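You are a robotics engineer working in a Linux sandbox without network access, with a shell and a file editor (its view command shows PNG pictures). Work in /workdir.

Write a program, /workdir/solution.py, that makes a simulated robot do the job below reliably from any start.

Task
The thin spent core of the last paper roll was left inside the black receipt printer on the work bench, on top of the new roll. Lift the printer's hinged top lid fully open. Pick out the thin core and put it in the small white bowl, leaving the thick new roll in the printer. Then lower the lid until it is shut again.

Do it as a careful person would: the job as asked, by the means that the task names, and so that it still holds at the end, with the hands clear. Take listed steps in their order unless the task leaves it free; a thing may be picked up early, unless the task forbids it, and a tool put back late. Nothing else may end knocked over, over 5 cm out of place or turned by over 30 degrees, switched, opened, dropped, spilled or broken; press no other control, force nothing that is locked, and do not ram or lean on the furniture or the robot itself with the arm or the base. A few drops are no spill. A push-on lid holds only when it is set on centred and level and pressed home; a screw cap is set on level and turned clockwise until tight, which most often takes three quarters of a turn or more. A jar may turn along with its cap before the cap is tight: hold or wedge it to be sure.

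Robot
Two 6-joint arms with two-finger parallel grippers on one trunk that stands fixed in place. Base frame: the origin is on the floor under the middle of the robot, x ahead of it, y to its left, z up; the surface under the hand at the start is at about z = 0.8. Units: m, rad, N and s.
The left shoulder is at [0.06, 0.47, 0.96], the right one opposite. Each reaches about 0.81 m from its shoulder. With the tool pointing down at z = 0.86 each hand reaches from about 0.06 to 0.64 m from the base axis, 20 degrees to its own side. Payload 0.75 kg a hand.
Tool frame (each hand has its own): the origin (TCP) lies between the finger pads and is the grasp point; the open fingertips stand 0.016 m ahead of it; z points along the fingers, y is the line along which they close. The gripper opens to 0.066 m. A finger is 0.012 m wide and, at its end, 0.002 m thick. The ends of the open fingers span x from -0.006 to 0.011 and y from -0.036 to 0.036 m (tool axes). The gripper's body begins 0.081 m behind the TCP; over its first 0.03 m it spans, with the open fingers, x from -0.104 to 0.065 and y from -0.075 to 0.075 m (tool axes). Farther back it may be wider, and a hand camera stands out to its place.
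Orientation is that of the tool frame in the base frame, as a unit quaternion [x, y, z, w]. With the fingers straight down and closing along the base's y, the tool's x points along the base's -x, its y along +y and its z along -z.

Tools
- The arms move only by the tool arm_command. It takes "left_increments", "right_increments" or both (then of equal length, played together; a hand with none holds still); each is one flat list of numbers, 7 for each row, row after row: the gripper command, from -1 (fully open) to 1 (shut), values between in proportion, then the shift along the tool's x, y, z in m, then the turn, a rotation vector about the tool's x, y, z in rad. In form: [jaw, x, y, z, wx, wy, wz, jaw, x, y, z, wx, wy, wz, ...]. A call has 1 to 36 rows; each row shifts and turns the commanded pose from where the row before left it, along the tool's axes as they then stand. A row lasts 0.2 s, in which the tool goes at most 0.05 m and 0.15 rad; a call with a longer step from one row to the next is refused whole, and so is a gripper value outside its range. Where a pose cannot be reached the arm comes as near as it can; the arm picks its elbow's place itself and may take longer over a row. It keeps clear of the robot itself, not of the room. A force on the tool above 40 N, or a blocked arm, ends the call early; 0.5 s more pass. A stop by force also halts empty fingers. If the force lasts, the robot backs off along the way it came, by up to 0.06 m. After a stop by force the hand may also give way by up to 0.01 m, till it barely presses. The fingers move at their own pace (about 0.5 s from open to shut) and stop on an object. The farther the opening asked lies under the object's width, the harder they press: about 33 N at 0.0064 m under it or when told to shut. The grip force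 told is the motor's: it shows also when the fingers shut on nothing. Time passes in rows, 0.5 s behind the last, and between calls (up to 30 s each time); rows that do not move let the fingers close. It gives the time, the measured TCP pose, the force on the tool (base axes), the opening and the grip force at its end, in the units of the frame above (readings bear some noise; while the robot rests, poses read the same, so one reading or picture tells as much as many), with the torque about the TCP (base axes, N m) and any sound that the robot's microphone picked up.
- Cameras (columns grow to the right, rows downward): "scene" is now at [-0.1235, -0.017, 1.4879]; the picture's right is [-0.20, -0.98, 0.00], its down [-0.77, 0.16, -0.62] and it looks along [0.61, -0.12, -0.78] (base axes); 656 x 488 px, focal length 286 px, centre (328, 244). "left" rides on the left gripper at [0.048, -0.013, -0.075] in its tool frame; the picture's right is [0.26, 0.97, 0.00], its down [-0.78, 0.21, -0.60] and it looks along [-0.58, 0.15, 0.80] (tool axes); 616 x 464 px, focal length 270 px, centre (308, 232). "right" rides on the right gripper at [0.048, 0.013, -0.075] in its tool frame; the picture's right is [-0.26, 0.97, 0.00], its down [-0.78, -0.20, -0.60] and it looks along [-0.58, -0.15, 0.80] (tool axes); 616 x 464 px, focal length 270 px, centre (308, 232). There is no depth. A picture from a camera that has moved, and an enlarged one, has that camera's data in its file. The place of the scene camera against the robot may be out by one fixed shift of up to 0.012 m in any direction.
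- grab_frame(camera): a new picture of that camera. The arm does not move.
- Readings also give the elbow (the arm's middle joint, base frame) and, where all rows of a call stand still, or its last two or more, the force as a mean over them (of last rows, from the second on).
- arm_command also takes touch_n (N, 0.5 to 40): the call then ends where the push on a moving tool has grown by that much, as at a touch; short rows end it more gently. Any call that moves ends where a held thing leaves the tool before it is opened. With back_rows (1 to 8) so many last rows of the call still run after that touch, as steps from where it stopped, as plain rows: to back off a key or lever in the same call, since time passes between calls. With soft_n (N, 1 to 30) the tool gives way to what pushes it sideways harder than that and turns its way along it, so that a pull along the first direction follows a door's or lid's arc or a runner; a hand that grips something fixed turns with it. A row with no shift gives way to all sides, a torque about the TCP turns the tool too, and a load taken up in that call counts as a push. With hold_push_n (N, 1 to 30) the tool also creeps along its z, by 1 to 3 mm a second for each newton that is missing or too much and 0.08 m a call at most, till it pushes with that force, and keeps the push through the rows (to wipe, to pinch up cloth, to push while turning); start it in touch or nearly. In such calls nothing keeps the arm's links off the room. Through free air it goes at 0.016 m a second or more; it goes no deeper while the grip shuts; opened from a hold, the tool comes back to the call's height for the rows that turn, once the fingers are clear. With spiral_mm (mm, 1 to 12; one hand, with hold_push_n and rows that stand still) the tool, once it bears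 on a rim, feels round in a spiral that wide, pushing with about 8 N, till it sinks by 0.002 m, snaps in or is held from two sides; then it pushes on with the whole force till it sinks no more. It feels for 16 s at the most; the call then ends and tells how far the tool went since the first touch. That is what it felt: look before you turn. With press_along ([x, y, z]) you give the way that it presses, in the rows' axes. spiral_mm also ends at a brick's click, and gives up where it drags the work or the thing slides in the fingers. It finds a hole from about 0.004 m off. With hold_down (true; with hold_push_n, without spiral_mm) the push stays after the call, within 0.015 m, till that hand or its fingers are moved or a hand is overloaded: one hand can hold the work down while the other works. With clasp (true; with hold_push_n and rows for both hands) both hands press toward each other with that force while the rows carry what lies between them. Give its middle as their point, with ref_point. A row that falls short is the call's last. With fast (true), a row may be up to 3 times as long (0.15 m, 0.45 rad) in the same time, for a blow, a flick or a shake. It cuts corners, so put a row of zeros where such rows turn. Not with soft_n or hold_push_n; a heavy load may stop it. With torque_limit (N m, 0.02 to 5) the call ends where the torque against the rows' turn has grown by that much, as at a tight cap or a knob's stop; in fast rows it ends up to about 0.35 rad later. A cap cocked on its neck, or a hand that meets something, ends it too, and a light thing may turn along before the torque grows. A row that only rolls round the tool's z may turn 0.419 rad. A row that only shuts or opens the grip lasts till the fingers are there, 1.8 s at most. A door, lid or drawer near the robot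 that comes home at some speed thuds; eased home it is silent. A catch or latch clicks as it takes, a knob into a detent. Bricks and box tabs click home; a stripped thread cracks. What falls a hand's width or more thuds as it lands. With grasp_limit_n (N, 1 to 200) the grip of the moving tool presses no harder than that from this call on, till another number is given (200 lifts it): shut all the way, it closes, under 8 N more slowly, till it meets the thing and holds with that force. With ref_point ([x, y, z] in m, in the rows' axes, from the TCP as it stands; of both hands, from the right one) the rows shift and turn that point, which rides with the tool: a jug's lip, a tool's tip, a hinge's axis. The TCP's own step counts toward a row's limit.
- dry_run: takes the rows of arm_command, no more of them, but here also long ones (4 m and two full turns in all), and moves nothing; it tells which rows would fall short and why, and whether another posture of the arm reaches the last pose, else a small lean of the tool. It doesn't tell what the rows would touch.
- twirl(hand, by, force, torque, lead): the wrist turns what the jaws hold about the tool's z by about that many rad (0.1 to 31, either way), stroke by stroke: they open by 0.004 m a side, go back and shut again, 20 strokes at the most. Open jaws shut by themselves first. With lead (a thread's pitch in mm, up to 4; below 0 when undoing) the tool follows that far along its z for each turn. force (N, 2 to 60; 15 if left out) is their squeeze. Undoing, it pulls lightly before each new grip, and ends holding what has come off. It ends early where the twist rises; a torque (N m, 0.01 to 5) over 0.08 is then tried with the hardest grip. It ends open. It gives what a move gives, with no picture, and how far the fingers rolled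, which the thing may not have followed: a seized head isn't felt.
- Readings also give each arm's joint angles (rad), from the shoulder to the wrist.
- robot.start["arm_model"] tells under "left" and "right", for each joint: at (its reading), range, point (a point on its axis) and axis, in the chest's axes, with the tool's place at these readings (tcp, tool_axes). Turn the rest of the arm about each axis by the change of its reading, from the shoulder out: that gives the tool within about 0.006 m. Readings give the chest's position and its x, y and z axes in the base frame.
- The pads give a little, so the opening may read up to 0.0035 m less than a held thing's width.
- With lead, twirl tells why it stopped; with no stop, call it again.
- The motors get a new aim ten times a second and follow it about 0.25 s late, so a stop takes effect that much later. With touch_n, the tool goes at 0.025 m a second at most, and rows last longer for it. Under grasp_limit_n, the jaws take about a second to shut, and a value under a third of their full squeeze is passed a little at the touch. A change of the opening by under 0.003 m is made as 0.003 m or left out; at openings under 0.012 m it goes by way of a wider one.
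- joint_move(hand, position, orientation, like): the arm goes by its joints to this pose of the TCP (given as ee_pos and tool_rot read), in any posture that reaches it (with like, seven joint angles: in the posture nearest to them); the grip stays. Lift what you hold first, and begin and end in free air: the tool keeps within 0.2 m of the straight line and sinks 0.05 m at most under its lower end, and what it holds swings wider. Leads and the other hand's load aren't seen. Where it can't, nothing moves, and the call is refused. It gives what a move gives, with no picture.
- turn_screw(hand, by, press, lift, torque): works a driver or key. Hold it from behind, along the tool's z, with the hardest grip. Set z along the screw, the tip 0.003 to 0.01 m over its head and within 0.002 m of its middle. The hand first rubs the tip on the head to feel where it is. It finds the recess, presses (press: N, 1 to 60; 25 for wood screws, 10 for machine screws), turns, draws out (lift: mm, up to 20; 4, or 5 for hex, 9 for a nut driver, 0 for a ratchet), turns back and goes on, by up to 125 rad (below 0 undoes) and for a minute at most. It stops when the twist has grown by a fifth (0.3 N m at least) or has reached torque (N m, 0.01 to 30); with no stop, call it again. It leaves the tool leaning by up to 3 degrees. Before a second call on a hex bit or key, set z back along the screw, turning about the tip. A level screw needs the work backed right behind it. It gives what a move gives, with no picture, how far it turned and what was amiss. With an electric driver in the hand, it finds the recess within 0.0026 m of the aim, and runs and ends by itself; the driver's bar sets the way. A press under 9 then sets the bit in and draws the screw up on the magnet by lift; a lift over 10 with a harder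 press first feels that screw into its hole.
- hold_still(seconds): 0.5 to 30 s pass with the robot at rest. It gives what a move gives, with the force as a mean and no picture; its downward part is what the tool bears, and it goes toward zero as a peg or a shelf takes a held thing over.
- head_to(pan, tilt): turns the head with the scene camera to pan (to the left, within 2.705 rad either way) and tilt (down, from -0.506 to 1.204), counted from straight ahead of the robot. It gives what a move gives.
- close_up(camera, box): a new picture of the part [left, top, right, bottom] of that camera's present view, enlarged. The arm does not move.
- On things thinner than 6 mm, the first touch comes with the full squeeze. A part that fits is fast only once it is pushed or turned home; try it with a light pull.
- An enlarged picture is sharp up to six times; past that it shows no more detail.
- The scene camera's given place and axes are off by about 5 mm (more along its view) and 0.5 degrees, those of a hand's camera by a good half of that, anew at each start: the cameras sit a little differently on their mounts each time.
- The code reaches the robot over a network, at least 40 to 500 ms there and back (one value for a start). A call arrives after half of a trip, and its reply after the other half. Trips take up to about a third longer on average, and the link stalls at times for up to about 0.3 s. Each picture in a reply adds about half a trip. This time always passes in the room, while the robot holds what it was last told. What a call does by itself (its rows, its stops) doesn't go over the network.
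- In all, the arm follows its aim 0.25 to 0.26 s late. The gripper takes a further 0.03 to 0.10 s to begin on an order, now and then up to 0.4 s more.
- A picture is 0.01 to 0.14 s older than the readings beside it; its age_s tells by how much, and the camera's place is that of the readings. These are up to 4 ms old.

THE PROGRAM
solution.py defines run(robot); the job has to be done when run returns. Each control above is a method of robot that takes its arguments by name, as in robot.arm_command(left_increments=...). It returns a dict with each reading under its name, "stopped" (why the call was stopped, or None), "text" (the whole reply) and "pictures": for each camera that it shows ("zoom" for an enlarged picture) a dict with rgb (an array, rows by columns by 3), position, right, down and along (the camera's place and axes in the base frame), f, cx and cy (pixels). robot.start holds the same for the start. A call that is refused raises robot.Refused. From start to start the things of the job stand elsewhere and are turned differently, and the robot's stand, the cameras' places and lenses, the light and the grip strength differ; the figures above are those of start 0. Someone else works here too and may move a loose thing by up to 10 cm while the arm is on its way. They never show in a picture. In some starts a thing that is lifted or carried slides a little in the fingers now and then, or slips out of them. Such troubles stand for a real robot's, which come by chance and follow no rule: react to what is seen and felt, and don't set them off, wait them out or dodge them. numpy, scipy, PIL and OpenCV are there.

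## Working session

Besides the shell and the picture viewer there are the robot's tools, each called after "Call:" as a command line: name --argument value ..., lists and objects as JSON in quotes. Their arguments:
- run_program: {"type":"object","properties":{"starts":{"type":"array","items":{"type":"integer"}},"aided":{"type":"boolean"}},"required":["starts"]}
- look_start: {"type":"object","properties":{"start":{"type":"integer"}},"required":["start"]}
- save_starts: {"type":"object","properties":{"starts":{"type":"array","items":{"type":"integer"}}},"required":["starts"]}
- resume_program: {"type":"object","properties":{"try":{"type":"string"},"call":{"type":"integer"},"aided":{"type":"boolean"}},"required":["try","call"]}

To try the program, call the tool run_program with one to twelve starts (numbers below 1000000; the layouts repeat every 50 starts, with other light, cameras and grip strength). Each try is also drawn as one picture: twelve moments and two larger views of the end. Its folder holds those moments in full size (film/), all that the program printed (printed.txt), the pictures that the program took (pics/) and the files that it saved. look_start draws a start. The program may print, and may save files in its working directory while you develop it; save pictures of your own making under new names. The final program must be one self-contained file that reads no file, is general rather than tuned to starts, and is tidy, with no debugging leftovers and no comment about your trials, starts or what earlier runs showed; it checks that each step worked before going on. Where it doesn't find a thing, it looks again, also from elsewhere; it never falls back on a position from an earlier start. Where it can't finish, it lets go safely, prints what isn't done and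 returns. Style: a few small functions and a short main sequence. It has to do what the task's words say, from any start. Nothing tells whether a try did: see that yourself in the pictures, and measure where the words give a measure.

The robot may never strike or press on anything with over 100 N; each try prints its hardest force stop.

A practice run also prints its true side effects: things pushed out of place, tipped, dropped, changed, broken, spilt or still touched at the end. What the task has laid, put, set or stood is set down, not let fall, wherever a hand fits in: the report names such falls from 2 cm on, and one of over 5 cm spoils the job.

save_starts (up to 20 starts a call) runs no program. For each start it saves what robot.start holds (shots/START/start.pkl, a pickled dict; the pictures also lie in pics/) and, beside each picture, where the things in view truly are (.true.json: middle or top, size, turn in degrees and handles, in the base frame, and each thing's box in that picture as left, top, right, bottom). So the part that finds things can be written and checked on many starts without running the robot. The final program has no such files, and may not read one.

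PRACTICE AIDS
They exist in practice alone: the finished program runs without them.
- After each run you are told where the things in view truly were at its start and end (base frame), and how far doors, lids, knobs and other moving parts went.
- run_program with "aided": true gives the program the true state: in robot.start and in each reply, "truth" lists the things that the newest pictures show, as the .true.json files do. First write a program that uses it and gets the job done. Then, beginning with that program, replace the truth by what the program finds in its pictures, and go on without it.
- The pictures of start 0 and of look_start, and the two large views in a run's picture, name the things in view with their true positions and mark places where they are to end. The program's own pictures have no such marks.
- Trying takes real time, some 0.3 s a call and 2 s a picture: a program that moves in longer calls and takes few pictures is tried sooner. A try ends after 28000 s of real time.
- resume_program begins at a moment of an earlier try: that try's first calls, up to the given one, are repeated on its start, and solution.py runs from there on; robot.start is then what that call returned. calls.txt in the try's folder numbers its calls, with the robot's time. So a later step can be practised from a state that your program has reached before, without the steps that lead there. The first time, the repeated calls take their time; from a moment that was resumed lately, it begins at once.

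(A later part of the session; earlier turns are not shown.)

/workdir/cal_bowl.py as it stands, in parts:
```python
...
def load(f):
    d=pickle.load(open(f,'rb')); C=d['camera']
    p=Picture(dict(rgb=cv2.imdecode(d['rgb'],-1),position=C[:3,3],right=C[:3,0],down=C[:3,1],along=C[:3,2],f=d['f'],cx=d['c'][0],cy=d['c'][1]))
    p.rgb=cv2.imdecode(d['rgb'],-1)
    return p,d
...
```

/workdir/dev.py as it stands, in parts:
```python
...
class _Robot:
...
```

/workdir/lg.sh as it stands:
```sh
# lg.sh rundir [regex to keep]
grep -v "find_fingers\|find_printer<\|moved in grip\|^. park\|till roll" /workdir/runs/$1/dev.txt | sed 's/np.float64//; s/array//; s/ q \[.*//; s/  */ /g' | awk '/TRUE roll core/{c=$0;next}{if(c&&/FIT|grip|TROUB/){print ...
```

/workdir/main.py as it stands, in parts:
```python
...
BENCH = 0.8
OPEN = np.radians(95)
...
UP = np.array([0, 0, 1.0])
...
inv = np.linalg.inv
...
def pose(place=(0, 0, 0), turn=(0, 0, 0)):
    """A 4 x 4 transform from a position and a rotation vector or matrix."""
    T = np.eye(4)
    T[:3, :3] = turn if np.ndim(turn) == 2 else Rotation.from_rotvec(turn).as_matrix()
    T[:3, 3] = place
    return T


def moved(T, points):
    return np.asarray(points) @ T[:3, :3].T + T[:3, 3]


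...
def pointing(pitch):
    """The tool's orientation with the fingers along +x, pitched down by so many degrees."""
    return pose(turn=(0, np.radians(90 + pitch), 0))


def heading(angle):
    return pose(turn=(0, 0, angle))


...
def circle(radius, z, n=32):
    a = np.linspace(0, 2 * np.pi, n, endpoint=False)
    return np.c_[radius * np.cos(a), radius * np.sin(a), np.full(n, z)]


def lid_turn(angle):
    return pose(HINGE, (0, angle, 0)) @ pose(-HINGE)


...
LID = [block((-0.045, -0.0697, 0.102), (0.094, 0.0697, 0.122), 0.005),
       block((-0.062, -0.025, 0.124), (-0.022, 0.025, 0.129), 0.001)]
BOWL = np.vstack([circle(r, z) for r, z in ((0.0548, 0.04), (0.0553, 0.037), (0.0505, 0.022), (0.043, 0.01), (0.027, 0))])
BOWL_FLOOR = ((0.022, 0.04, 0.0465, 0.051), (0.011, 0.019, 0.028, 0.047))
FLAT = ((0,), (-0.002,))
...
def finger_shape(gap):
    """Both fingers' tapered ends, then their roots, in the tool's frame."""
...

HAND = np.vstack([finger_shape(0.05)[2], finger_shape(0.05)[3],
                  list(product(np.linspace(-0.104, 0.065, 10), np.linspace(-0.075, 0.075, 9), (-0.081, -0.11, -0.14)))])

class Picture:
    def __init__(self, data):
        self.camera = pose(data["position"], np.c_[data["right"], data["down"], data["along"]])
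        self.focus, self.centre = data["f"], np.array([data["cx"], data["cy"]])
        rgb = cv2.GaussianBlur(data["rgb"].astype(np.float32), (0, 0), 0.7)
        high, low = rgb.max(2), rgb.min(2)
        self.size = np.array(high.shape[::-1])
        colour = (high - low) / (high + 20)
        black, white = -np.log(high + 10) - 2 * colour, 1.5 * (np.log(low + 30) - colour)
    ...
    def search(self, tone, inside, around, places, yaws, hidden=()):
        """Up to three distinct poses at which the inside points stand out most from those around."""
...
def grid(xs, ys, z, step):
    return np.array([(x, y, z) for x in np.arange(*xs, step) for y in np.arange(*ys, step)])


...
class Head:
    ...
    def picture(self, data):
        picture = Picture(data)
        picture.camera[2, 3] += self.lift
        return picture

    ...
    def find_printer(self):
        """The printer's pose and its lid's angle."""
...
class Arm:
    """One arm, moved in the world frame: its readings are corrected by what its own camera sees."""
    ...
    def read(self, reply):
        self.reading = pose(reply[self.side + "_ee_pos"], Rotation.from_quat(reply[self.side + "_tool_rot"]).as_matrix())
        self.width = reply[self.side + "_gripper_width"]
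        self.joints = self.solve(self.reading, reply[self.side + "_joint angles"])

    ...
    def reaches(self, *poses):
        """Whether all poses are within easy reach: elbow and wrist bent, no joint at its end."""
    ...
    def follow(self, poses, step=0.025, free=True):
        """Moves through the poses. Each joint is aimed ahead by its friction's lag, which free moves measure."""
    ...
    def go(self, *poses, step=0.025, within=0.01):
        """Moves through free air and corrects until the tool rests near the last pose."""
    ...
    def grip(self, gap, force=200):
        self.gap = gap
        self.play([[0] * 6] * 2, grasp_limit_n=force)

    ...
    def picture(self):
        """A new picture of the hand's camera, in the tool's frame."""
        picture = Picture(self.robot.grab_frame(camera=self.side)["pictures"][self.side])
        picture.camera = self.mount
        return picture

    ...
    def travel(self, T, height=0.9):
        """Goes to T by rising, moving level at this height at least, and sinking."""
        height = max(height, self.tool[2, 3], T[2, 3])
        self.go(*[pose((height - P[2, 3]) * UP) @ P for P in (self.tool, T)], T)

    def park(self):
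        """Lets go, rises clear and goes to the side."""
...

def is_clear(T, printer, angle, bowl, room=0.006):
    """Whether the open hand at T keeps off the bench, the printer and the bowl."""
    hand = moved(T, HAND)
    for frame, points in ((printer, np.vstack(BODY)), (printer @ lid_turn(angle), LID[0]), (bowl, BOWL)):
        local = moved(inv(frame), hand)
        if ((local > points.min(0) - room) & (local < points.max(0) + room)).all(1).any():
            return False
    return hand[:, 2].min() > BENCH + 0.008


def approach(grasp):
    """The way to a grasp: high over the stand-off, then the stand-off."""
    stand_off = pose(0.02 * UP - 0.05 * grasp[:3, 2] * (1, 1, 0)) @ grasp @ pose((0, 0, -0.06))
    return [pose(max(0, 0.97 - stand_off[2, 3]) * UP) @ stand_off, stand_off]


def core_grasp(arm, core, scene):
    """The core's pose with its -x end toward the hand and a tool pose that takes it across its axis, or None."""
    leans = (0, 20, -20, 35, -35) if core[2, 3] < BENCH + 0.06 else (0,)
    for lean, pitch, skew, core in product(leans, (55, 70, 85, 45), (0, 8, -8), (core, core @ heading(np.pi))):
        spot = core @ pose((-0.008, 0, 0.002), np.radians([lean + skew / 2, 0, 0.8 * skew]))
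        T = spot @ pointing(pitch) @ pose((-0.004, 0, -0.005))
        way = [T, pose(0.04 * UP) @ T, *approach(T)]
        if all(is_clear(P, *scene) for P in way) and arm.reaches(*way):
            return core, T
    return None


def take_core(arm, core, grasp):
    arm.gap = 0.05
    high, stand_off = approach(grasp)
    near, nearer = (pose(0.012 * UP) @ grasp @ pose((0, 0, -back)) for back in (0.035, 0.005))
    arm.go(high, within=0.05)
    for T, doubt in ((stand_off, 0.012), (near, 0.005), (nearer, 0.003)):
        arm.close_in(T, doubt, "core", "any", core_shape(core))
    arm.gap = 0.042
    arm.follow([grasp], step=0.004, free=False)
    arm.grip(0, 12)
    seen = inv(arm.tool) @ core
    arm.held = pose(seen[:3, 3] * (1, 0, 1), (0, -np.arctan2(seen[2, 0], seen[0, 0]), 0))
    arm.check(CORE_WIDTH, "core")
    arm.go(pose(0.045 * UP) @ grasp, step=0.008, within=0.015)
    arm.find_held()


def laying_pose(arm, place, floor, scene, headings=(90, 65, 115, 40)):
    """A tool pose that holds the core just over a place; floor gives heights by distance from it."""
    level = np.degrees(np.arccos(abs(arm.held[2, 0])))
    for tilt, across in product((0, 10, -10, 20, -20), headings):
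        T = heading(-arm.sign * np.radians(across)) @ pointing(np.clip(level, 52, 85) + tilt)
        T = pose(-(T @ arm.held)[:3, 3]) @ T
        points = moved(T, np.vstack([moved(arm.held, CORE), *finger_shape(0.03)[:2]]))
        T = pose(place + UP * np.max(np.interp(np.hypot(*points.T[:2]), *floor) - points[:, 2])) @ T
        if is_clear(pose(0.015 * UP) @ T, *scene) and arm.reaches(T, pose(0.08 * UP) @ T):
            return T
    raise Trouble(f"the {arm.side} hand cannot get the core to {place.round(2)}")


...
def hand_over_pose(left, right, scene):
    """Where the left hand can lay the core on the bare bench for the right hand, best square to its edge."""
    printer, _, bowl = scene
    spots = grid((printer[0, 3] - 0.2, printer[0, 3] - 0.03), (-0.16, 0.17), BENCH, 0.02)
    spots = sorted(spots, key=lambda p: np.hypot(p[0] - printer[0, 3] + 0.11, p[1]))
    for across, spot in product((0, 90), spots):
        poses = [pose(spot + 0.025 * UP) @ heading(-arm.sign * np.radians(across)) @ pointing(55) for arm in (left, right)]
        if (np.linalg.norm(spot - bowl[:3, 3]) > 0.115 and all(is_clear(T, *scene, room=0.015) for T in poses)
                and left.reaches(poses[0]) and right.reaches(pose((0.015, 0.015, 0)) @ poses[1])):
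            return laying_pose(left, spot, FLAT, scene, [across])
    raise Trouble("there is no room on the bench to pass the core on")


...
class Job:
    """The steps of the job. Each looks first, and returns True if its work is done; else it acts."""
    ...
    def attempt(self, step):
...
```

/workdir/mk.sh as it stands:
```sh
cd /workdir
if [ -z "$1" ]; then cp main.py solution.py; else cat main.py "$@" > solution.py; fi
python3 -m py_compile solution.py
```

View /workdir/v/a.png

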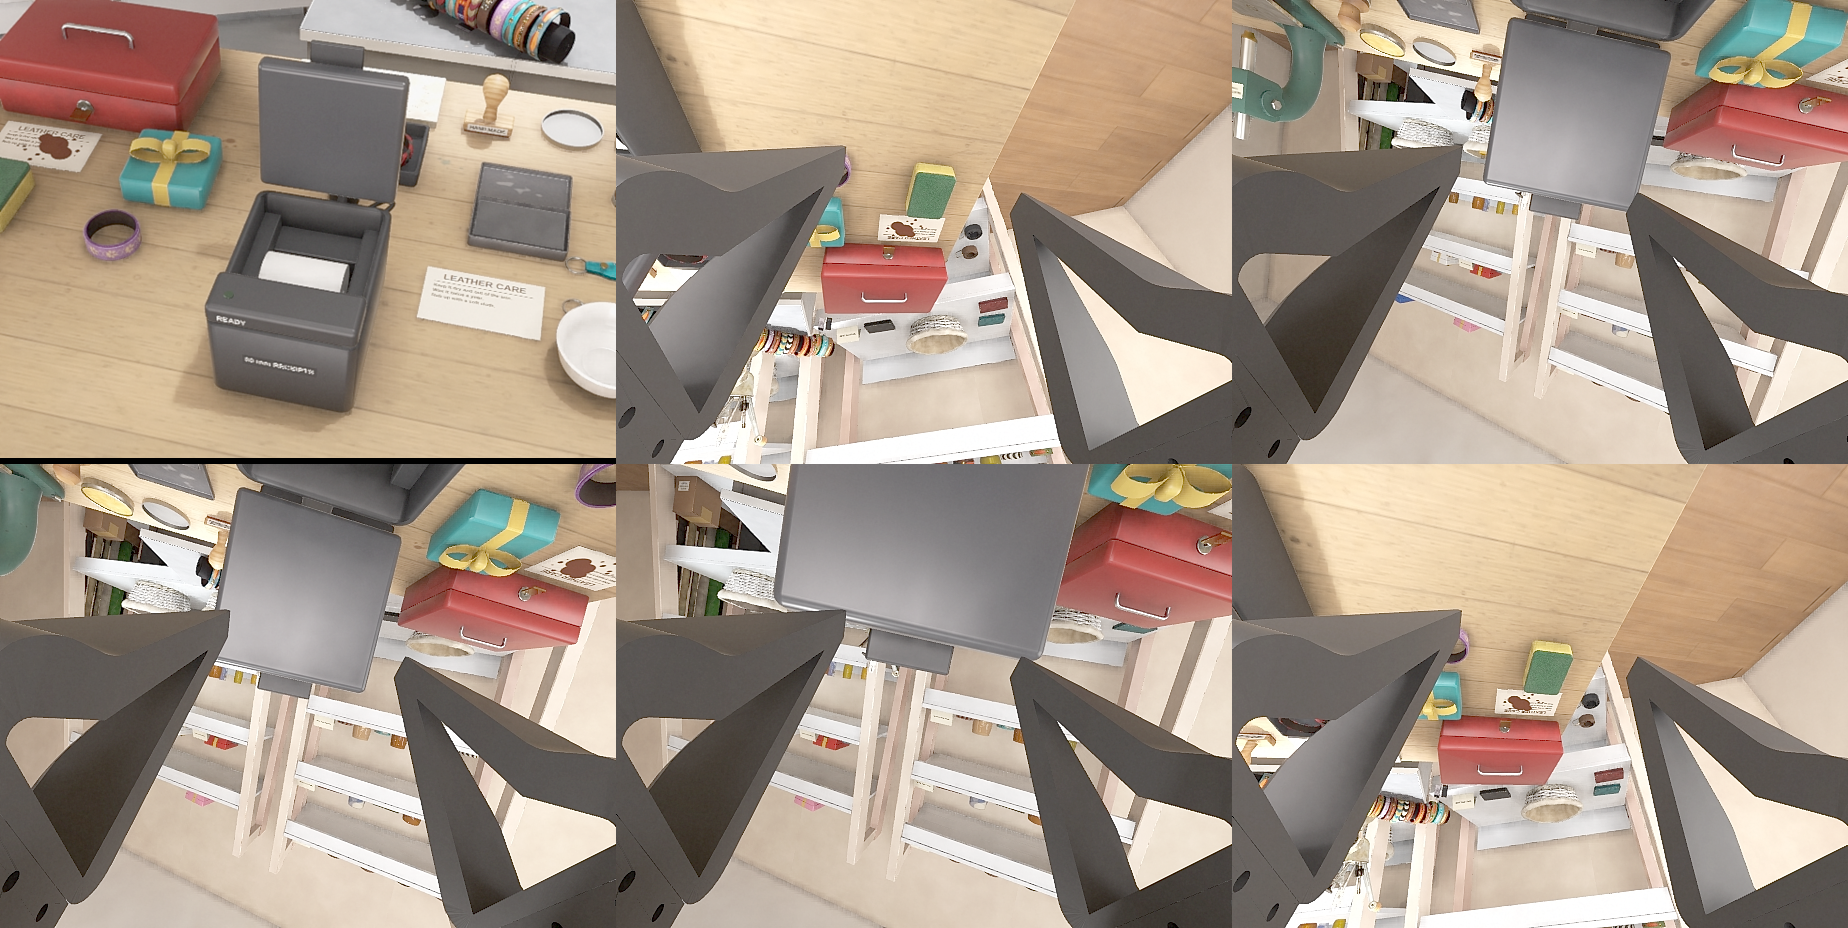

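```bash
cd /workdir && cp main.py main_v4.py && python3 - <<'EOF'
s=open('main.py').read()
def rep(a,b):
    global s
    assert s.count(a)==1,(s.count(a),a)
    s=s.replace(a,b)
rep('''BOWL = np.vstack([circle(r, z) for r, z in ((0.0548, 0.04), (0.0553, 0.037), (0.0505, 0.022), (0.043, 0.01), (0.027, 0))])
''','''WALLS = np.array([[(-0.095, -0.07, 0), (-0.047, 0.07, 0.122)], [(0.08, -0.07, 0), (0.095, 0.07, 0.1)],
                  [(-0.095, -0.07, 0), (0.095, -0.045, 0.1)], [(-0.095, 0.045, 0), (0.095, 0.07, 0.1)]])
BOWL_SIDE = ((0, 0.01, 0.022, 0.037, 0.04), (0.027, 0.043, 0.0505, 0.0553, 0.0548))
BOWL = np.vstack([circle(radius, z) for z, radius in zip(*BOWL_SIDE)])
''')
a=s.index('HAND = np.vstack('); b=s.index('class Picture:')
s=s[:a]+'''def hand_points(gap):
    """Points along the fingers' edges, from where they grip, and over the gripper's body."""
    edges = [np.linspace(part[:4], part[4:], 16)[4 * (k < 2):].reshape(-1, 3) for k, part in enumerate(finger_shape(gap))]
    return np.vstack(edges + [grid((-0.104, 0.07), (-0.075, 0.08), z, 0.0168) for z in (-0.081, -0.11, -0.14)])


'''+s[b:]
a=s.index('def is_clear('); b=s.index('def approach(')
s=s[:a]+'''def clearance(poses, hand, printer, angle, bowl):
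    """How far these points of the hand keep off the bench, the bowl's wall and the printer in all poses."""
    hand = np.vstack([moved(T, hand) for T in poses])
    x, y, z = moved(inv(bowl), hand).T
    rooms = [z, np.hypot(np.hypot(x, y) - np.interp(z, *BOWL_SIDE), (z - BOWL_SIDE[0][-1]).clip(0))]
    for frame, parts in ((printer, WALLS), (printer @ lid_turn(angle), LID)):
        local = moved(inv(frame), hand)
        rooms += [np.maximum(part.min(0) - local, local - part.max(0)).max(1) for part in parts]
    return np.min(rooms)


'''+s[b:]
a=s.index('def core_grasp('); b=s.index('def take_core(')
s=s[:a]+'''def core_grasp(arm, core, scene):
    """The core's pose with its -x end toward the hand, a tool pose that takes it across its axis and the
    opening for that, or None. In a tight spot the hand opens less, leans, or takes the core near its end."""
    tight = [(0.046, 0.032), (-0.008, -0.026), (0, 15, -15, 30, -30)]
    if core[2, 3] > BENCH + 0.12:
        tight = [choices[:1] for choices in tight]
    plans, hands = [], {gap: hand_points(gap) for gap in tight[0]}
    for gap, along, lean, pitch, skew, turn in product(*tight, (55, 70, 85, 45), (0, 8, -8), (0, np.pi)):
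        spot = core @ heading(turn) @ pose((along, 0, 0.002), np.radians([lean + skew / 2, 0, 0.8 * skew]))
        T = spot @ pointing(pitch) @ pose((-0.004, 0, -0.005))
        T = T @ pose((0, 0, -min(abs(T[2, 1]) * gap / 2, 0.005)))
        way = [T, pose(0.012 * UP) @ T, pose(0.04 * UP) @ T, *approach(T)]
        plans.append((min(clearance(way, hands[gap], *scene), 0.005), way, (core @ heading(turn), T, gap)))
    plans.sort(key=lambda plan: -plan[0])
    return next((plan for room, way, plan in plans if room > 0.001 and arm.reaches(way[0], *way[2:])), None)


'''+s[b:]
rep('''def take_core(arm, core, grasp):
    arm.gap = 0.05
''','''def take_core(arm, core, grasp, gap):
    arm.gap = gap
''')
rep('''    arm.gap = 0.042
''','')
rep('''        if is_clear(pose(0.015 * UP) @ T, *scene) and arm.reaches(T, pose(0.08 * UP) @ T):''',
'''        if clearance([T], hand_points(0.032), *scene) > 0.003 and arm.reaches(T, pose(0.08 * UP) @ T):''')
rep('''all(is_clear(T, *scene, room=0.015) for T in poses)''','''clearance(poses, hand_points(0.05), *scene) > 0.012''')
open('main.py','w').write(s)
EOF
cat > t_tight.py <<'EOF'
import pickle,time,json,sys,numpy as np,importlib
from multiprocessing import Pool
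M=importlib.import_module(sys.argv[1]); globals().update({k:v for k,v in vars(M).items() if not k.startswith('__')})
class R: pass
r=R(); r.start=pickle.load(open('shots/2/start.pkl','rb'))
right,left=Arm(r,'right'),Arm(r,'left')
def d(T): return None if T is None else (T[:3,3].round(2).tolist(),round(np.degrees(np.arcsin(-T[2,2]))),round(np.degrees(np.arctan2(T[1,2],T[0,2]))),round(np.degrees(np.arcsin(T[2,1]))))
def one(s):
  J={}
  for f in ('scene','left','right'):
    J.update({t['name']:t for t in json.load(open(f'shots/{s}/pics/000_{f}.true.json'))['things']})
  P=pose((*J['receipt printer']['centre'][:2],.8)); bowl=pose((*J['small bowl']['centre'][:2],.8)); core=P@pose((-.05,0,.14))@heading(np.pi/2); sc=(P,0,bowl)
  t=time.time(); p=core_grasp(right,core,sc); o=[s,P[:2,3],bowl[:2,3],'R',p and d(p[1])]
  try:
    if p is None:
      p=core_grasp(left,core,sc); left.held=inv(p[1])@p[0]; H=hand_over_pose(left,right,sc); core=H@left.held; core=pose((*core[:2,3],.811))@heading(np.arctan2(core[1,0],core[0,0]))
      o+=['L',d(p[1]),d(H)]; p=core_grasp(right,core,(P,OPEN,bowl)); o+=[d(p[1])]
      rng=np.random.default_rng(s); res='';bad=[]
      while len(res)<int(sys.argv[2]):
        a=rng.uniform(0,6.28); c=pose(rng.uniform(.04,.1)*np.array([np.cos(a),np.sin(a),0]))@core; pts=moved(c,np.vstack([np.linspace((-.04,y,0),(.04,y,0),17) for y in(-.011,.011)]))
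        if np.hypot(*(pts-bowl[:3,3]).T[:2]).min()<.058 or (np.abs(pts-P[:3,3])[:,:2]<(.098,.073)).all(1).any() or c[0,3]<.245: continue
        res+='R' if core_grasp(right,c,(P,OPEN,bowl)) else 'L' if core_grasp(left,c,(P,OPEN,bowl)) else '-'
        if res[-1]=='-': bad.append(c[:2,3].round(3).tolist())
      o+=[res,bad]
    right.held=inv(p[1])@p[0]
    o+=['wait',d(laying_pose(right,np.array([P[0,3]-.08,max(bowl[1,3]-.22,-.5),.8]),FLAT,sc))[1:],'bowl',d(laying_pose(right,bowl[:3,3],BOWL_FLOOR,(P,OPEN,bowl)))[1:]]
  except Trouble as e: o+=[e]
  return ' '.join(map(str,o+[round(time.time()-t,1)]))
with Pool(4) as P: print('\n'.join(P.map(one,range(20),1)))
EOF
nproc; export OMP_NUM_THREADS=1 OPENBLAS_NUM_THREADS=1; time python3 t_tight.py main_v4 25 | grep " L "; time python3 t_tight.py main 25
```

```text
2
1 [0.45 0.2 ] [ 0.293 -0.06 ] R None L ([0.4, 0.21, 0.95], 55, -90, 0) ([0.3, 0.06, 0.82], 55, 0, 0) ([0.3, 0.06, 0.82], 55, 0, 0) RRRRRRRRRRRRRRRLRRLLLLRLR [] wait (55, 90, 0) bowl (55, 90, 0) 10.8
2 [0.5 0.2] [ 0.408 -0.119] R None L ([0.45, 0.21, 0.95], 55, -90, 0) ([0.37, -0.0, 0.82], 55, 0, 0) ([0.37, -0.0, 0.82], 55, 0, 0) RLRRRRRRRRRRRRRRRLRRRRRRR [] wait (55, 90, 0) bowl (55, 90, 0) 6.5
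3 [0.5  0.15] [ 0.479 -0.206] R None L ([0.45, 0.16, 0.95], 55, -90, 0) ([0.37, -0.0, 0.82], 55, 0, 0) ([0.37, -0.0, 0.82], 55, 0, 0) RRRRRRRRRRRRRRRRRRRRRRRRR [] wait (55, 90, 0) bowl (55, 90, 0) 2.7
5 [0.45 0.2 ] [ 0.296 -0.091] R None L ([0.4, 0.21, 0.95], 55, -90, 0) ([0.3, 0.04, 0.82], 55, 0, 0) ([0.3, 0.04, 0.82], 55, 0, 0) RRRRRRRRRLLRRLRRRRRRRRLRR [] wait (55, 90, 0) bowl (55, 90, 0) 11.9
12 [0.45 0.2 ] [ 0.293 -0.05 ] R None L ([0.4, 0.21, 0.95], 55, -90, 0) ([0.3, 0.08, 0.82], 55, 0, 0) ([0.3, 0.08, 0.82], 55, 0, 0) RRLRRRRRRR--RR-RRRRR-R-RR [[0.319, 0.029], [0.406, 0.092], [0.357, 0.048], [0.329, 0.038], [0.295, 0.039]] wait (55, 90, 0) bowl (55, 90, 0) 8.8
19 [0.45 0.2 ] [0.375 0.019] R None L ([0.4, 0.21, 0.95], 55, -90, 0) ([0.28, -0.06, 0.82], 55, 0, 0) ([0.28, -0.06, 0.82], 55, 0, 0) RRRRRRRRRRRRRRRRRRRRRRRRR [] wait (55, 90, 0) bowl (55, 90, 0) 2.0
0 [0.45 0.1 ] [ 0.399 -0.086] R ([0.4, 0.09, 0.95], 55, 90, 0) wait (55, 90, 0) bowl (55, 90, 0) 0.2
1 [0.45 0.2 ] [ 0.293 -0.06 ] R None L ([0.4, 0.21, 0.95], 55, -90, 0) ([0.32, 0.06, 0.82], 55, 0, 0) ([0.32, 0.06, 0.82], 55, 0, 0) RRRRRRRRRRRRRRRRRRRRRRRRR [] wait (55, 90, 0) bowl (55, 90, 0) 82.2
2 [0.5 0.2] [ 0.408 -0.119] R None L ([0.45, 0.21, 0.95], 55, -90, 0) ([0.37, -0.0, 0.82], 55, 0, 0) ([0.37, -0.0, 0.82], 55, 0, 0) RRRRRRRRRRRRRRRRRLRRRRRRR [] wait (55, 90, 0) bowl (55, 90, 0) 93.8
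3 [0.5  0.15] [ 0.479 -0.206] R None L ([0.45, 0.16, 0.95], 55, -90, 0) ([0.37, -0.0, 0.82], 55, 0, 0) ([0.37, -0.0, 0.82], 55, 0, 0) RRRRRRRRRRRRRRRRRRRRRRRRR [] wait (55, 90, 0) bowl (55, 90, 0) 75.4
4 [0.45 0.15] [ 0.399 -0.021] R ([0.4, 0.14, 0.95], 45, 80, -4) wait (52, 90, 0) bowl (52, 90, 0) 2.4
5 [0.45 0.2 ] [ 0.296 -0.091] R None L ([0.4, 0.21, 0.95], 55, -90, 0) ([0.36, 0.02, 0.82], 55, 0, 0) ([0.36, 0.02, 0.82], 55, 0, 0) RRRRRRRRRRRRRRRRRRRRRRRRR [] wait (55, 90, 0) bowl (55, 90, 0) 82.1
6 [0.45 0.15] [ 0.256 -0.139] R ([0.4, 0.14, 0.95], 45, 80, -4) wait (52, 90, 0) bowl (52, 90, 0) 2.1
7 [0.45 0.15] [ 0.392 -0.156] R ([0.4, 0.14, 0.95], 45, 80, -4) wait (52, 90, 0) bowl (52, 90, 0) 2.5
8 [0.45 0.1 ] [ 0.392 -0.131] R ([0.4, 0.09, 0.95], 55, 90, 0) wait (55, 90, 0) bowl (55, 90, 0) 0.4
9 [0.45 0.15] [ 0.476 -0.15 ] R ([0.4, 0.14, 0.95], 45, 80, -4) wait (52, 90, 0) bowl (52, 90, 0) 2.4
10 [0.45 0.1 ] [ 0.361 -0.207] R ([0.4, 0.09, 0.95], 55, 90, 0) wait (55, 90, 0) bowl (55, 90, 0) 0.3
11 [0.45 0.15] [ 0.407 -0.217] R ([0.4, 0.14, 0.95], 45, 80, -4) wait (52, 90, 0) bowl (52, 90, 0) 2.4
12 [0.45 0.2 ] [ 0.293 -0.05 ] R None L ([0.4, 0.21, 0.95], 55, -90, 0) ([0.38, 0.04, 0.82], 55, 0, 0) ([0.38, 0.04, 0.82], 55, 0, 0) RRRRRRRRRRRRRRRRRRLRRRRRR [] wait (55, 90, 0) bowl (55, 90, 0) 47.5
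13 [0.45 0.1 ] [ 0.415 -0.29 ] R ([0.4, 0.09, 0.95], 55, 90, 0) wait (55, 90, 0) bowl (55, 90, 0) 0.3
14 [0.45 0.15] [ 0.343 -0.034] R ([0.4, 0.14, 0.95], 45, 80, -4) wait (52, 90, 0) bowl (52, 90, 0) 2.3
15 [0.45 0.15] [ 0.387 -0.234] R ([0.4, 0.14, 0.95], 45, 80, -4) wait (52, 90, 0) bowl (52, 90, 0) 2.3
16 [0.45 0.1 ] [ 0.301 -0.192] R ([0.4, 0.09, 0.95], 55, 90, 0) wait (55, 90, 0) bowl (55, 90, 0) 0.3
17 [0.5 0.1] [ 0.436 -0.258] R ([0.45, 0.09, 0.95], 45, 80, -4) wait (52, 90, 0) bowl (52, 90, 0) 2.0
18 [0.45 0.1 ] [ 0.352 -0.172] R ([0.4, 0.09, 0.95], 55, 90, 0) wait (55, 90, 0) bowl (55, 90, 0) 0.2
19 [0.45 0.2 ] [0.375 0.019] R None L ([0.4, 0.21, 0.95], 55, -90, 0) ([0.28, -0.06, 0.82], 55, 0, 0) ([0.28, -0.06, 0.82], 55, 0, 0) RRRRRRRRRRRRRRRRRRRRRRRRR [] wait (55, 90, 0) bowl (55, 90, 0) 39.8
real	0m17.158s
user	0m30.969s
sys	0m0.148s

real	2m11.038s
user	4m16.515s
sys	0m0.204s
```

```bash
cd /workdir && sed -i 's/clearance(poses, hand_points(0.05), \*scene) > 0.012/clearance(poses, hand_points(0.08), *scene) > 0.012/' main.py && cat > stage.py <<'EOF'

# ---------------- staging: put the core inside the printer ----------------
def _stage(job,dx):
    job.attempt(job.open_lid)
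    a=job.right; job.printer,job.angle=job.head.find_printer()
    T=heading(np.pi/2)@pointing(58); T=pose(-(T@a.held)[:3,3])@T; T=job.printer@pose((dx,0,.098))@T
    a.travel(pose(.06*UP)@T,height=1.0); a.go(pose(.03*UP)@T,within=.003); a.picture()
    a.follow([T],step=.005,free=False); a.grip(.032); a.go(pose(.08*UP)@T,step=.01,within=.03); a.picture(); a.park()
    job.head.find_printer()
def run(robot):
    r=_Robot(robot); job=Job(r); b=[t for t in robot.start['truth'] if t['name']=='small bowl'][0]['centre']
    _stage(job,-.005 if b[1]>-.15 else .04)
    a=job.left
    for hd,p,at in ((-90,70,(0,0,.17)),(-90,85,(0,0,.15)),(0,60,(0,0,.15)),(0,75,(-.02,0,.17))):
        a.travel(job.printer@pose(at)@heading(np.radians(hd))@pointing(p),height=1.02); a.picture()
    a.park(); job.attempt(job.shut_lid)
EOF
bash mk.sh dev.py stage.py
```

```text
(no output)
```

Call:
run_program --starts '[0,10]' --aided true

```text
start 0: the program ran to its end; ended at 210 s after 122 calls; force stops 0; side effects: none; picture: runs/018_start0/film.png
truly, at the start (base frame, m): receipt printer paper lid middle [0.474, 0.1, 0.912], turned to -0.0 degrees (shut 0.0, open 95.0); spent roll core middle [0.4, 0.1, 0.94], turned -90.0 degrees; small bowl middle [0.399, -0.086, 0.821], turned -53.0 degrees; receipt printer middle [0.45, 0.1, 0.861], turned -90.0 degrees; receipt printer cord middle [0.59, 0.076, 0.836]; care card middle [0.535, -0.072, 0.801], turned -90.0 degrees; ribbon bracelet middle [0.525, 0.34, 0.811], turned -90.0 degrees
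truly, at the end (base frame, m): receipt printer paper lid middle [0.469, 0.101, 0.912], turned to -0.0 degrees (shut 0.0, open 95.0); small bowl middle [0.399, -0.086, 0.821], turned -53.0 degrees; ribbon bracelet middle [0.525, 0.34, 0.811], turned -90.0 degrees; sponge middle [0.55, 0.5, 0.816]; corded bracelet middle [0.55, -0.39, 0.808], turned -90.0 degrees; leather strap middle [0.515, -0.6, 0.802], turned -92.0 degrees; receipt printer middle [0.445, 0.102, 0.861], turned -91.0 degrees; leather strap middle [0.57, -0.58, 0.802], turned -90.0 degrees; till roll middle [0.461, 0.105, 0.845], turned -92.0 degrees
truly, parts that move: receipt printer paper lid turns from 0 (shut) to 95 (open) degrees: -0 at the start, -0 to 95 on the way, -0 at the end; press ram slides from 0 (shut) to 30 (open) mm: 0 at the start, 0 to 0 on the way, 0 at the end; brown fob rivet slides from 0 (shut) to 3 (open) mm: 0 at the start, 0 to 0 on the way, 0 at the end; brown fob key ring turns from -120 (shut) to 120 (open) degrees: -0.1 at the start, -0.1 to -0.1 on the way, -0.1 at the end; teal fob rivet slides from 0 (shut) to 3 (open) mm: 0 at the start, 0 to 0 on the way, 0 at the end; teal fob key ring turns from -120 (shut) to 120 (open) degrees: -0.1 at the start, -0.1 to -0.1 on the way, -0.1 at the end; press lever turns from 0 (shut) to 63 (open) degrees: -0 at the start, -0 to -0 on the way, -0 at the end

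start 10: the program crashed; ended at 145 s after 81 calls; force stops 2, the hardest at 40 N; side effects: spent roll core was let fall 4 cm into its place; picture: runs/018_start10/film.png
truly, at the start (base frame, m): receipt printer paper lid middle [0.474, 0.1, 0.912], turned to -0.0 degrees (shut 0.0, open 95.0); spent roll core middle [0.4, 0.1, 0.94], turned -90.0 degrees; small bowl middle [0.361, -0.207, 0.821], turned 164.0 degrees; receipt printer middle [0.45, 0.1, 0.861], turned -90.0 degrees; ribbon bracelet middle [0.525, 0.34, 0.811], turned -90.0 degrees; receipt printer cord middle [0.59, 0.076, 0.836]; care card middle [0.535, -0.072, 0.801], turned -90.0 degrees
truly, at the end (base frame, m): receipt printer paper lid middle [0.563, 0.099, 0.972], turned to 95.0 degrees (shut 0.0, open 95.0); spent roll core middle [0.523, 0.086, 0.88], turned -96.0 degrees; small bowl middle [0.361, -0.207, 0.821], turned 164.0 degrees; receipt printer middle [0.451, 0.101, 0.861], turned -91.0 degrees; till roll middle [0.468, 0.104, 0.845], turned -91.0 degrees; care card middle [0.535, -0.072, 0.801], turned -90.0 degrees; brown fob key ring middle [0.55, -0.168, 0.803], turned to -0.1 degrees (shut -120.0, open 120.0); receipt printer cord middle [0.591, 0.075, 0.836]; brown fob rivet middle [0.55, -0.195, 0.81], slid to 0.0 (shut 0.0, open 0.003); leather key fob middle [0.55, -0.21, 0.803], turned -90.0 degrees; teal fob key ring middle [0.615, -0.168, 0.803], turned to -0.1 degrees (shut -120.0, open 120.0); teal fob rivet middle [0.615, -0.195, 0.81], slid to 0.0 (shut 0.0, open 0.003); receipt printer plug middle [0.648, 0.1, 0.821], turned -90.0 degrees; leather key fob middle [0.615, -0.21, 0.803], turned -90.0 degrees; ink pad middle [0.69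, -0.1, 0.808], turned -90.0 degrees; ribbon bracelet middle [0.525, 0.34, 0.811], turned -90.0 degrees
truly, parts that move: receipt printer paper lid turns from 0 (shut) to 95 (open) degrees: -0 at the start, -0 to 95 on the way, 95 at the end; tool drawer slides from 0 (shut) to 320 (open) mm: 0 at the start, 0 to 0 on the way, 0 at the end; burnisher switch turns from 0 (shut) to 60 (open) degrees: 0 at the start, 0 to 0 on the way, 0 at the end; burnishing wheel turns from 0 (shut) to 360 (open) degrees: -0 at the start, -0 to -0 on the way, -0 at the end; brown fob rivet slides from 0 (shut) to 3 (open) mm: 0 at the start, 0 to 0 on the way, 0 at the end; brown fob key ring turns from -120 (shut) to 120 (open) degrees: -0.1 at the start, -0.1 to -0.1 on the way, -0.1 at the end; teal fob rivet slides from 0 (shut) to 3 (open) mm: 0 at the start, 0 to 0 on the way, 0 at the end; teal fob key ring turns from -120 (shut) to 120 (open) degrees: -0.1 at the start, -0.1 to -0.1 on the way, -0.1 at the end
Traceback (most recent call last):
  File "solution.py", line 769, in run
    _stage(job,-.005 if b[1]>-.15 else .04)
    ~~~~~~^^^^^^^^^^^^^^^^^^^^^^^^^^^^^^^^^
  File "solution.py", line 765, in _stage
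    a.follow([T],step=.005,free=False); a.grip(.032); a.go(pose(.08*UP)@T,step=.01,within=.03); a.picture(); a.park()
                                                                                                             ~~~~~~^^
  File "solution.py", line 476, in park
    self.go(pose((0.3, 0.44 * self.sign, 1.1)) @ heading(-0.1 * self.sign) @ pointing(80), step=0.035, within=0.05)
    ~~~~~~~^^^^^^^^^^^^^^^^^^^^^^^^^^^^^^^^^^^^^^^^^^^^^^^^^^^^^^^^^^^^^^^^^^^^^^^^^^^^^^^^^^^^^^^^^^^^^^^^^^^^^^^^
  File "solution.py", line 404, in go
    raise Trouble(f"the {self.side} arm was stopped on its way")
<run_path>.Trouble: the right arm was stopped on its way
```

```bash
cd /workdir; grep -v "FIT\|moved in grip" runs/018_start10/dev.txt | sed 's/np.float64//; s/array//; s/  */ /g' | tail -22 | cut -c1-190; echo; grep "TRUE roll core\|TRUE till" runs/018_start0/dev.txt | tail -6; ls runs/018_start0/pics/*.png | tail -16 | xargs -n1 basename | tr '\n' ' '; ls runs/018_start10/pics/*.png | tail -5 | xargs -n1 basename | tr '\n' ' '
```

```text
 TRUE roll core ([0.475, 0.072, 0.918], -92.0, 3)
r _stage t112 to [0.501 0.086 0.935] err [-21.1 -28.6 -7.7] rot [ 0.6 -1.5 -1.3] w 0.0214 F [ 1. 2. -4.] q [1.07 0.34 0.35 1.28]
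 TRUE roll core ([0.474, 0.066, 0.916], -91.0, 5)
r _stage t114 to [0.501 0.086 0.935] err [-22.2 -34.4 -9.7] rot [-1.3 -1.8 -0.4] w 0.0214 F [16. 16. 1.] q [1.07 0.35 0.32 1.31]
 TRUE roll core ([0.48, 0.078, 0.935], -91.0, 4)
r _stage t118 to [0.501 0.086 0.905] err [-16.9 -23.6 38.1] rot [ 2.6 -3.8 -0.5] w 0.0214 F [1. 1. 2.] q [1.1 0.25 0.34 1.3 ]
 grip [(0.0658, 0.0), (0.0315, 0.2)]
 TRUE roll core ([0.523, 0.086, 0.88], -96.0, 167)
 TRUE till roll ([0.468, 0.104, 0.845], -91.0, 0)
r _stage t121 to [0.501 0.086 0.985] err [-33.1 -40.6 -22.4] rot [-0.8 -0.3 -0.8] w 0.0315 F [20. 20. 2.] q [0.99 0.37 0.34 1.36]
r _stage t125 to [0.501 0.086 0.985] err [-33. -41. -19.6] rot [-1.3 -0.5 -0.8] w 0.0315 F [-11. -12. -1.] q [1.03 0.3 0.33 1.41]
r _stage t129 to [0.501 0.086 0.985] err [-34.6 -41.3 -27.5] rot [-2.2 1. -1.6] w 0.0315 F [-4. -4. 3.] q [1.08 0.21 0.33 1.46]
r _stage t133 to [0.501 0.086 0.985] err [-31.3 -37.3 -7. ] rot [ 0.6 -1.8 -0.9] w 0.0315 F [-6. -6. -2.] q [1.12 0.08 0.33 1.49]
 grip [(0.0658, 0.1), (0.0655, 0.0)]
STOPPED stopped in row 11 (right hand): the force on the tool passed its limit at 40 N (the readings are from after the stop); the commanded pose is now the measured one
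r park t138 to [0.389 0.048 1.03 ] err [ 33.8 -20.6 -36.1] rot [-8.5 7.4 -0.1] w 0.0655 F [-13. -14. -14.] q [1.08 0.05 0.31 1.73]
 TEXT right hand out of reach, approached as far as the arm can: row 4 (row 4: joint 3 at its end (1 is at the shoulder); short by 0.005 m and 0.017 rad)
r park t140 to [ 0.3 -0.44 1.1 ] err [ 83.1 398. -129.9] rot [ 8.4 22.1 72.3] w 0.0655 F [14. 16. 11.] q [1.11 0.05 0.33 2.14]
STOPPED stopped in row 2 (right hand): the force on the tool passed its limit at 40 N (the readings are from after the stop); the commanded pose is now the measured one
 TEXT right hand out of reach, approached as far as the arm can: row 1 (row 1: joint 3 at its end (1 is at the shoulder); short by 0.012 m and 0.122 rad)
r park t145 to [ 0.3 -0.44 1.1 ] err [ 82.1 397.1 -133.3] rot [ 8.4 22.8 72.9] w 0.0655 F [19. 21. 10.] q [1.12 0.04 0.33 2.15]
TROUBLE the right arm was stopped on its way

      TRUE till roll ([0.466, 0.103, 0.845], -90.0, 0)
      TRUE till roll ([0.467, 0.104, 0.845], -91.0, 0)
      TRUE till roll ([0.466, 0.104, 0.845], -91.0, 0)
      TRUE till roll ([0.461, 0.105, 0.845], -92.0, 0)
101_right.png 102_scene.png 103_zoom.png 106_left.png 108_left.png 111_left.png 113_left.png 117_left.png 118_scene.png 119_zoom.png 121_left.png 124_left.png 127_left.png 146_left.png 147_scene.png 148_zoom.png 071_zoom.png 072_scene.png 073_zoom.png 085_right.png 095_right.png 
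```

View /workdir/runs/018_start10/film.png

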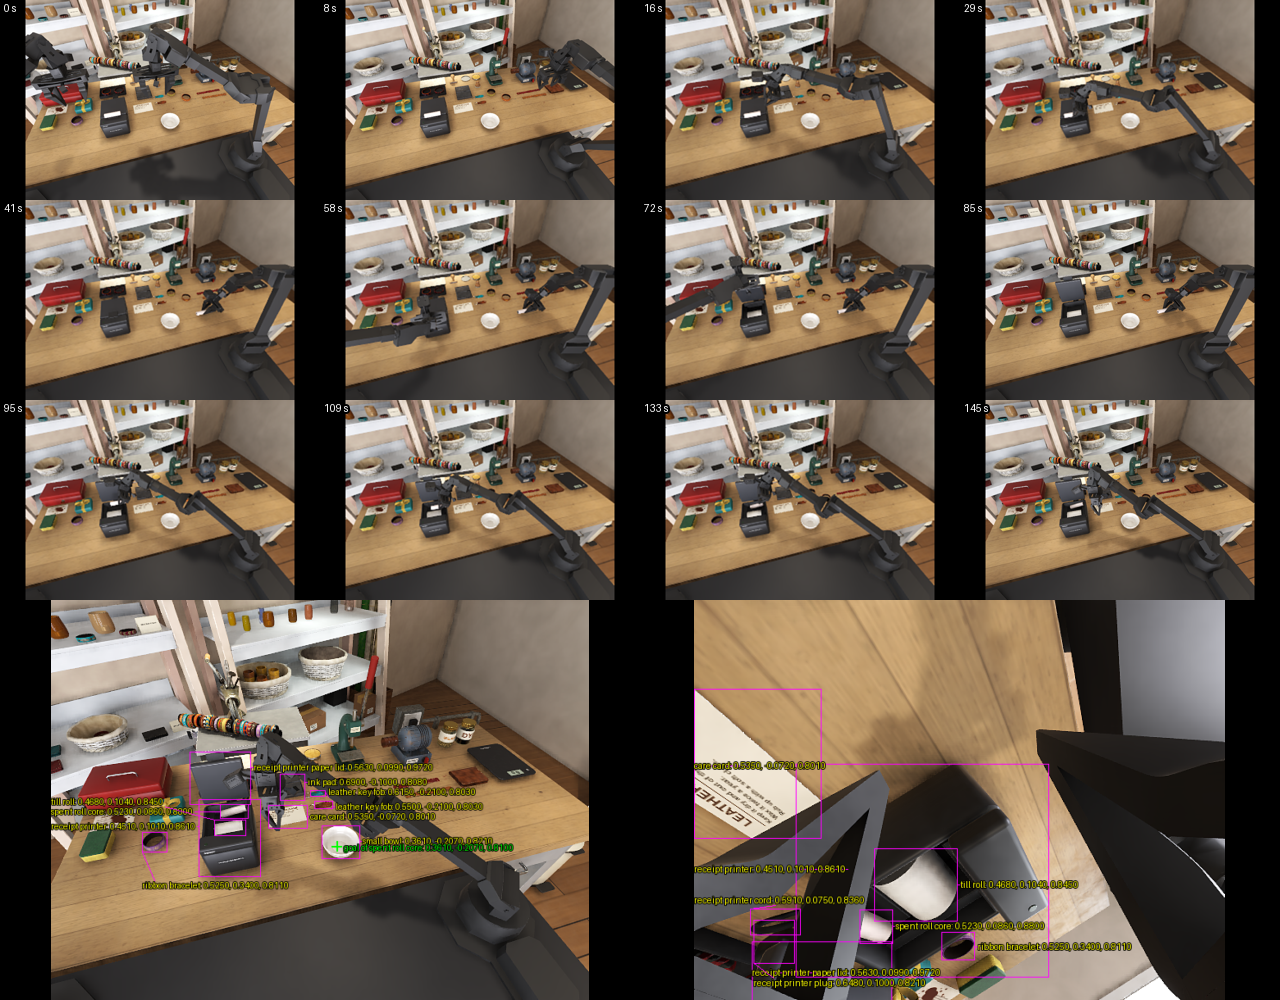

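```bash
cd /workdir && cat > gm.py <<'EOF'
import sys,numpy as np
from PIL import Image,ImageDraw
n=int(sys.argv[1]); fs=sys.argv[2:]
W=Image.new('RGB',(616*min(n,len(fs)),464*((len(fs)+n-1)//n)))
for i,f in enumerate(fs):
    a=np.array(Image.open(f).convert('RGB'))/255.
    m=Image.fromarray((255*a**.8).astype('uint8')); m.thumbnail((616,464)); ImageDraw.Draw(m).text((3,3),f[5:],fill=(255,255,0)); W.paste(m,((i%n)*616,(i//n)*464))
W.save('v/a.png')
EOF
P=runs/018_start0/pics; python3 gm.py 3 $P/103_zoom.png $P/106_left.png $P/108_left.png $P/111_left.png $P/113_left.png $(ls $P/*_right.png | tail -2 | head -1); grep "TRUE roll core" runs/018_start0/dev.txt | tail -4; grep -h "^[lr] " runs/01[67]*/dev.txt | python3 -c "
import sys,re
m={}
for l in sys.stdin:
    q=[float(v) for v in re.search(r'q \[(.*)\]',l).group(1).split()]; k=' '.join(l.split()[:2]); m[k]=min(m.get(k,9),q[1])
print(m)"
```

```text
{'l park': 0.66, 'r park': 0.3, 'l take_core': 1.5, 'l make_way': 1.09, 'l lay_core': 1.09, 'l pinch_tab': 1.01, 'l swing_lid': 1.0, 'r take_core': 0.39, 'r make_way': 2.01, 'r lay_in_bowl': 1.4, 'r lay_core': 1.37, 'r close_in': 0.73, 'l close_in': 1.51}
```

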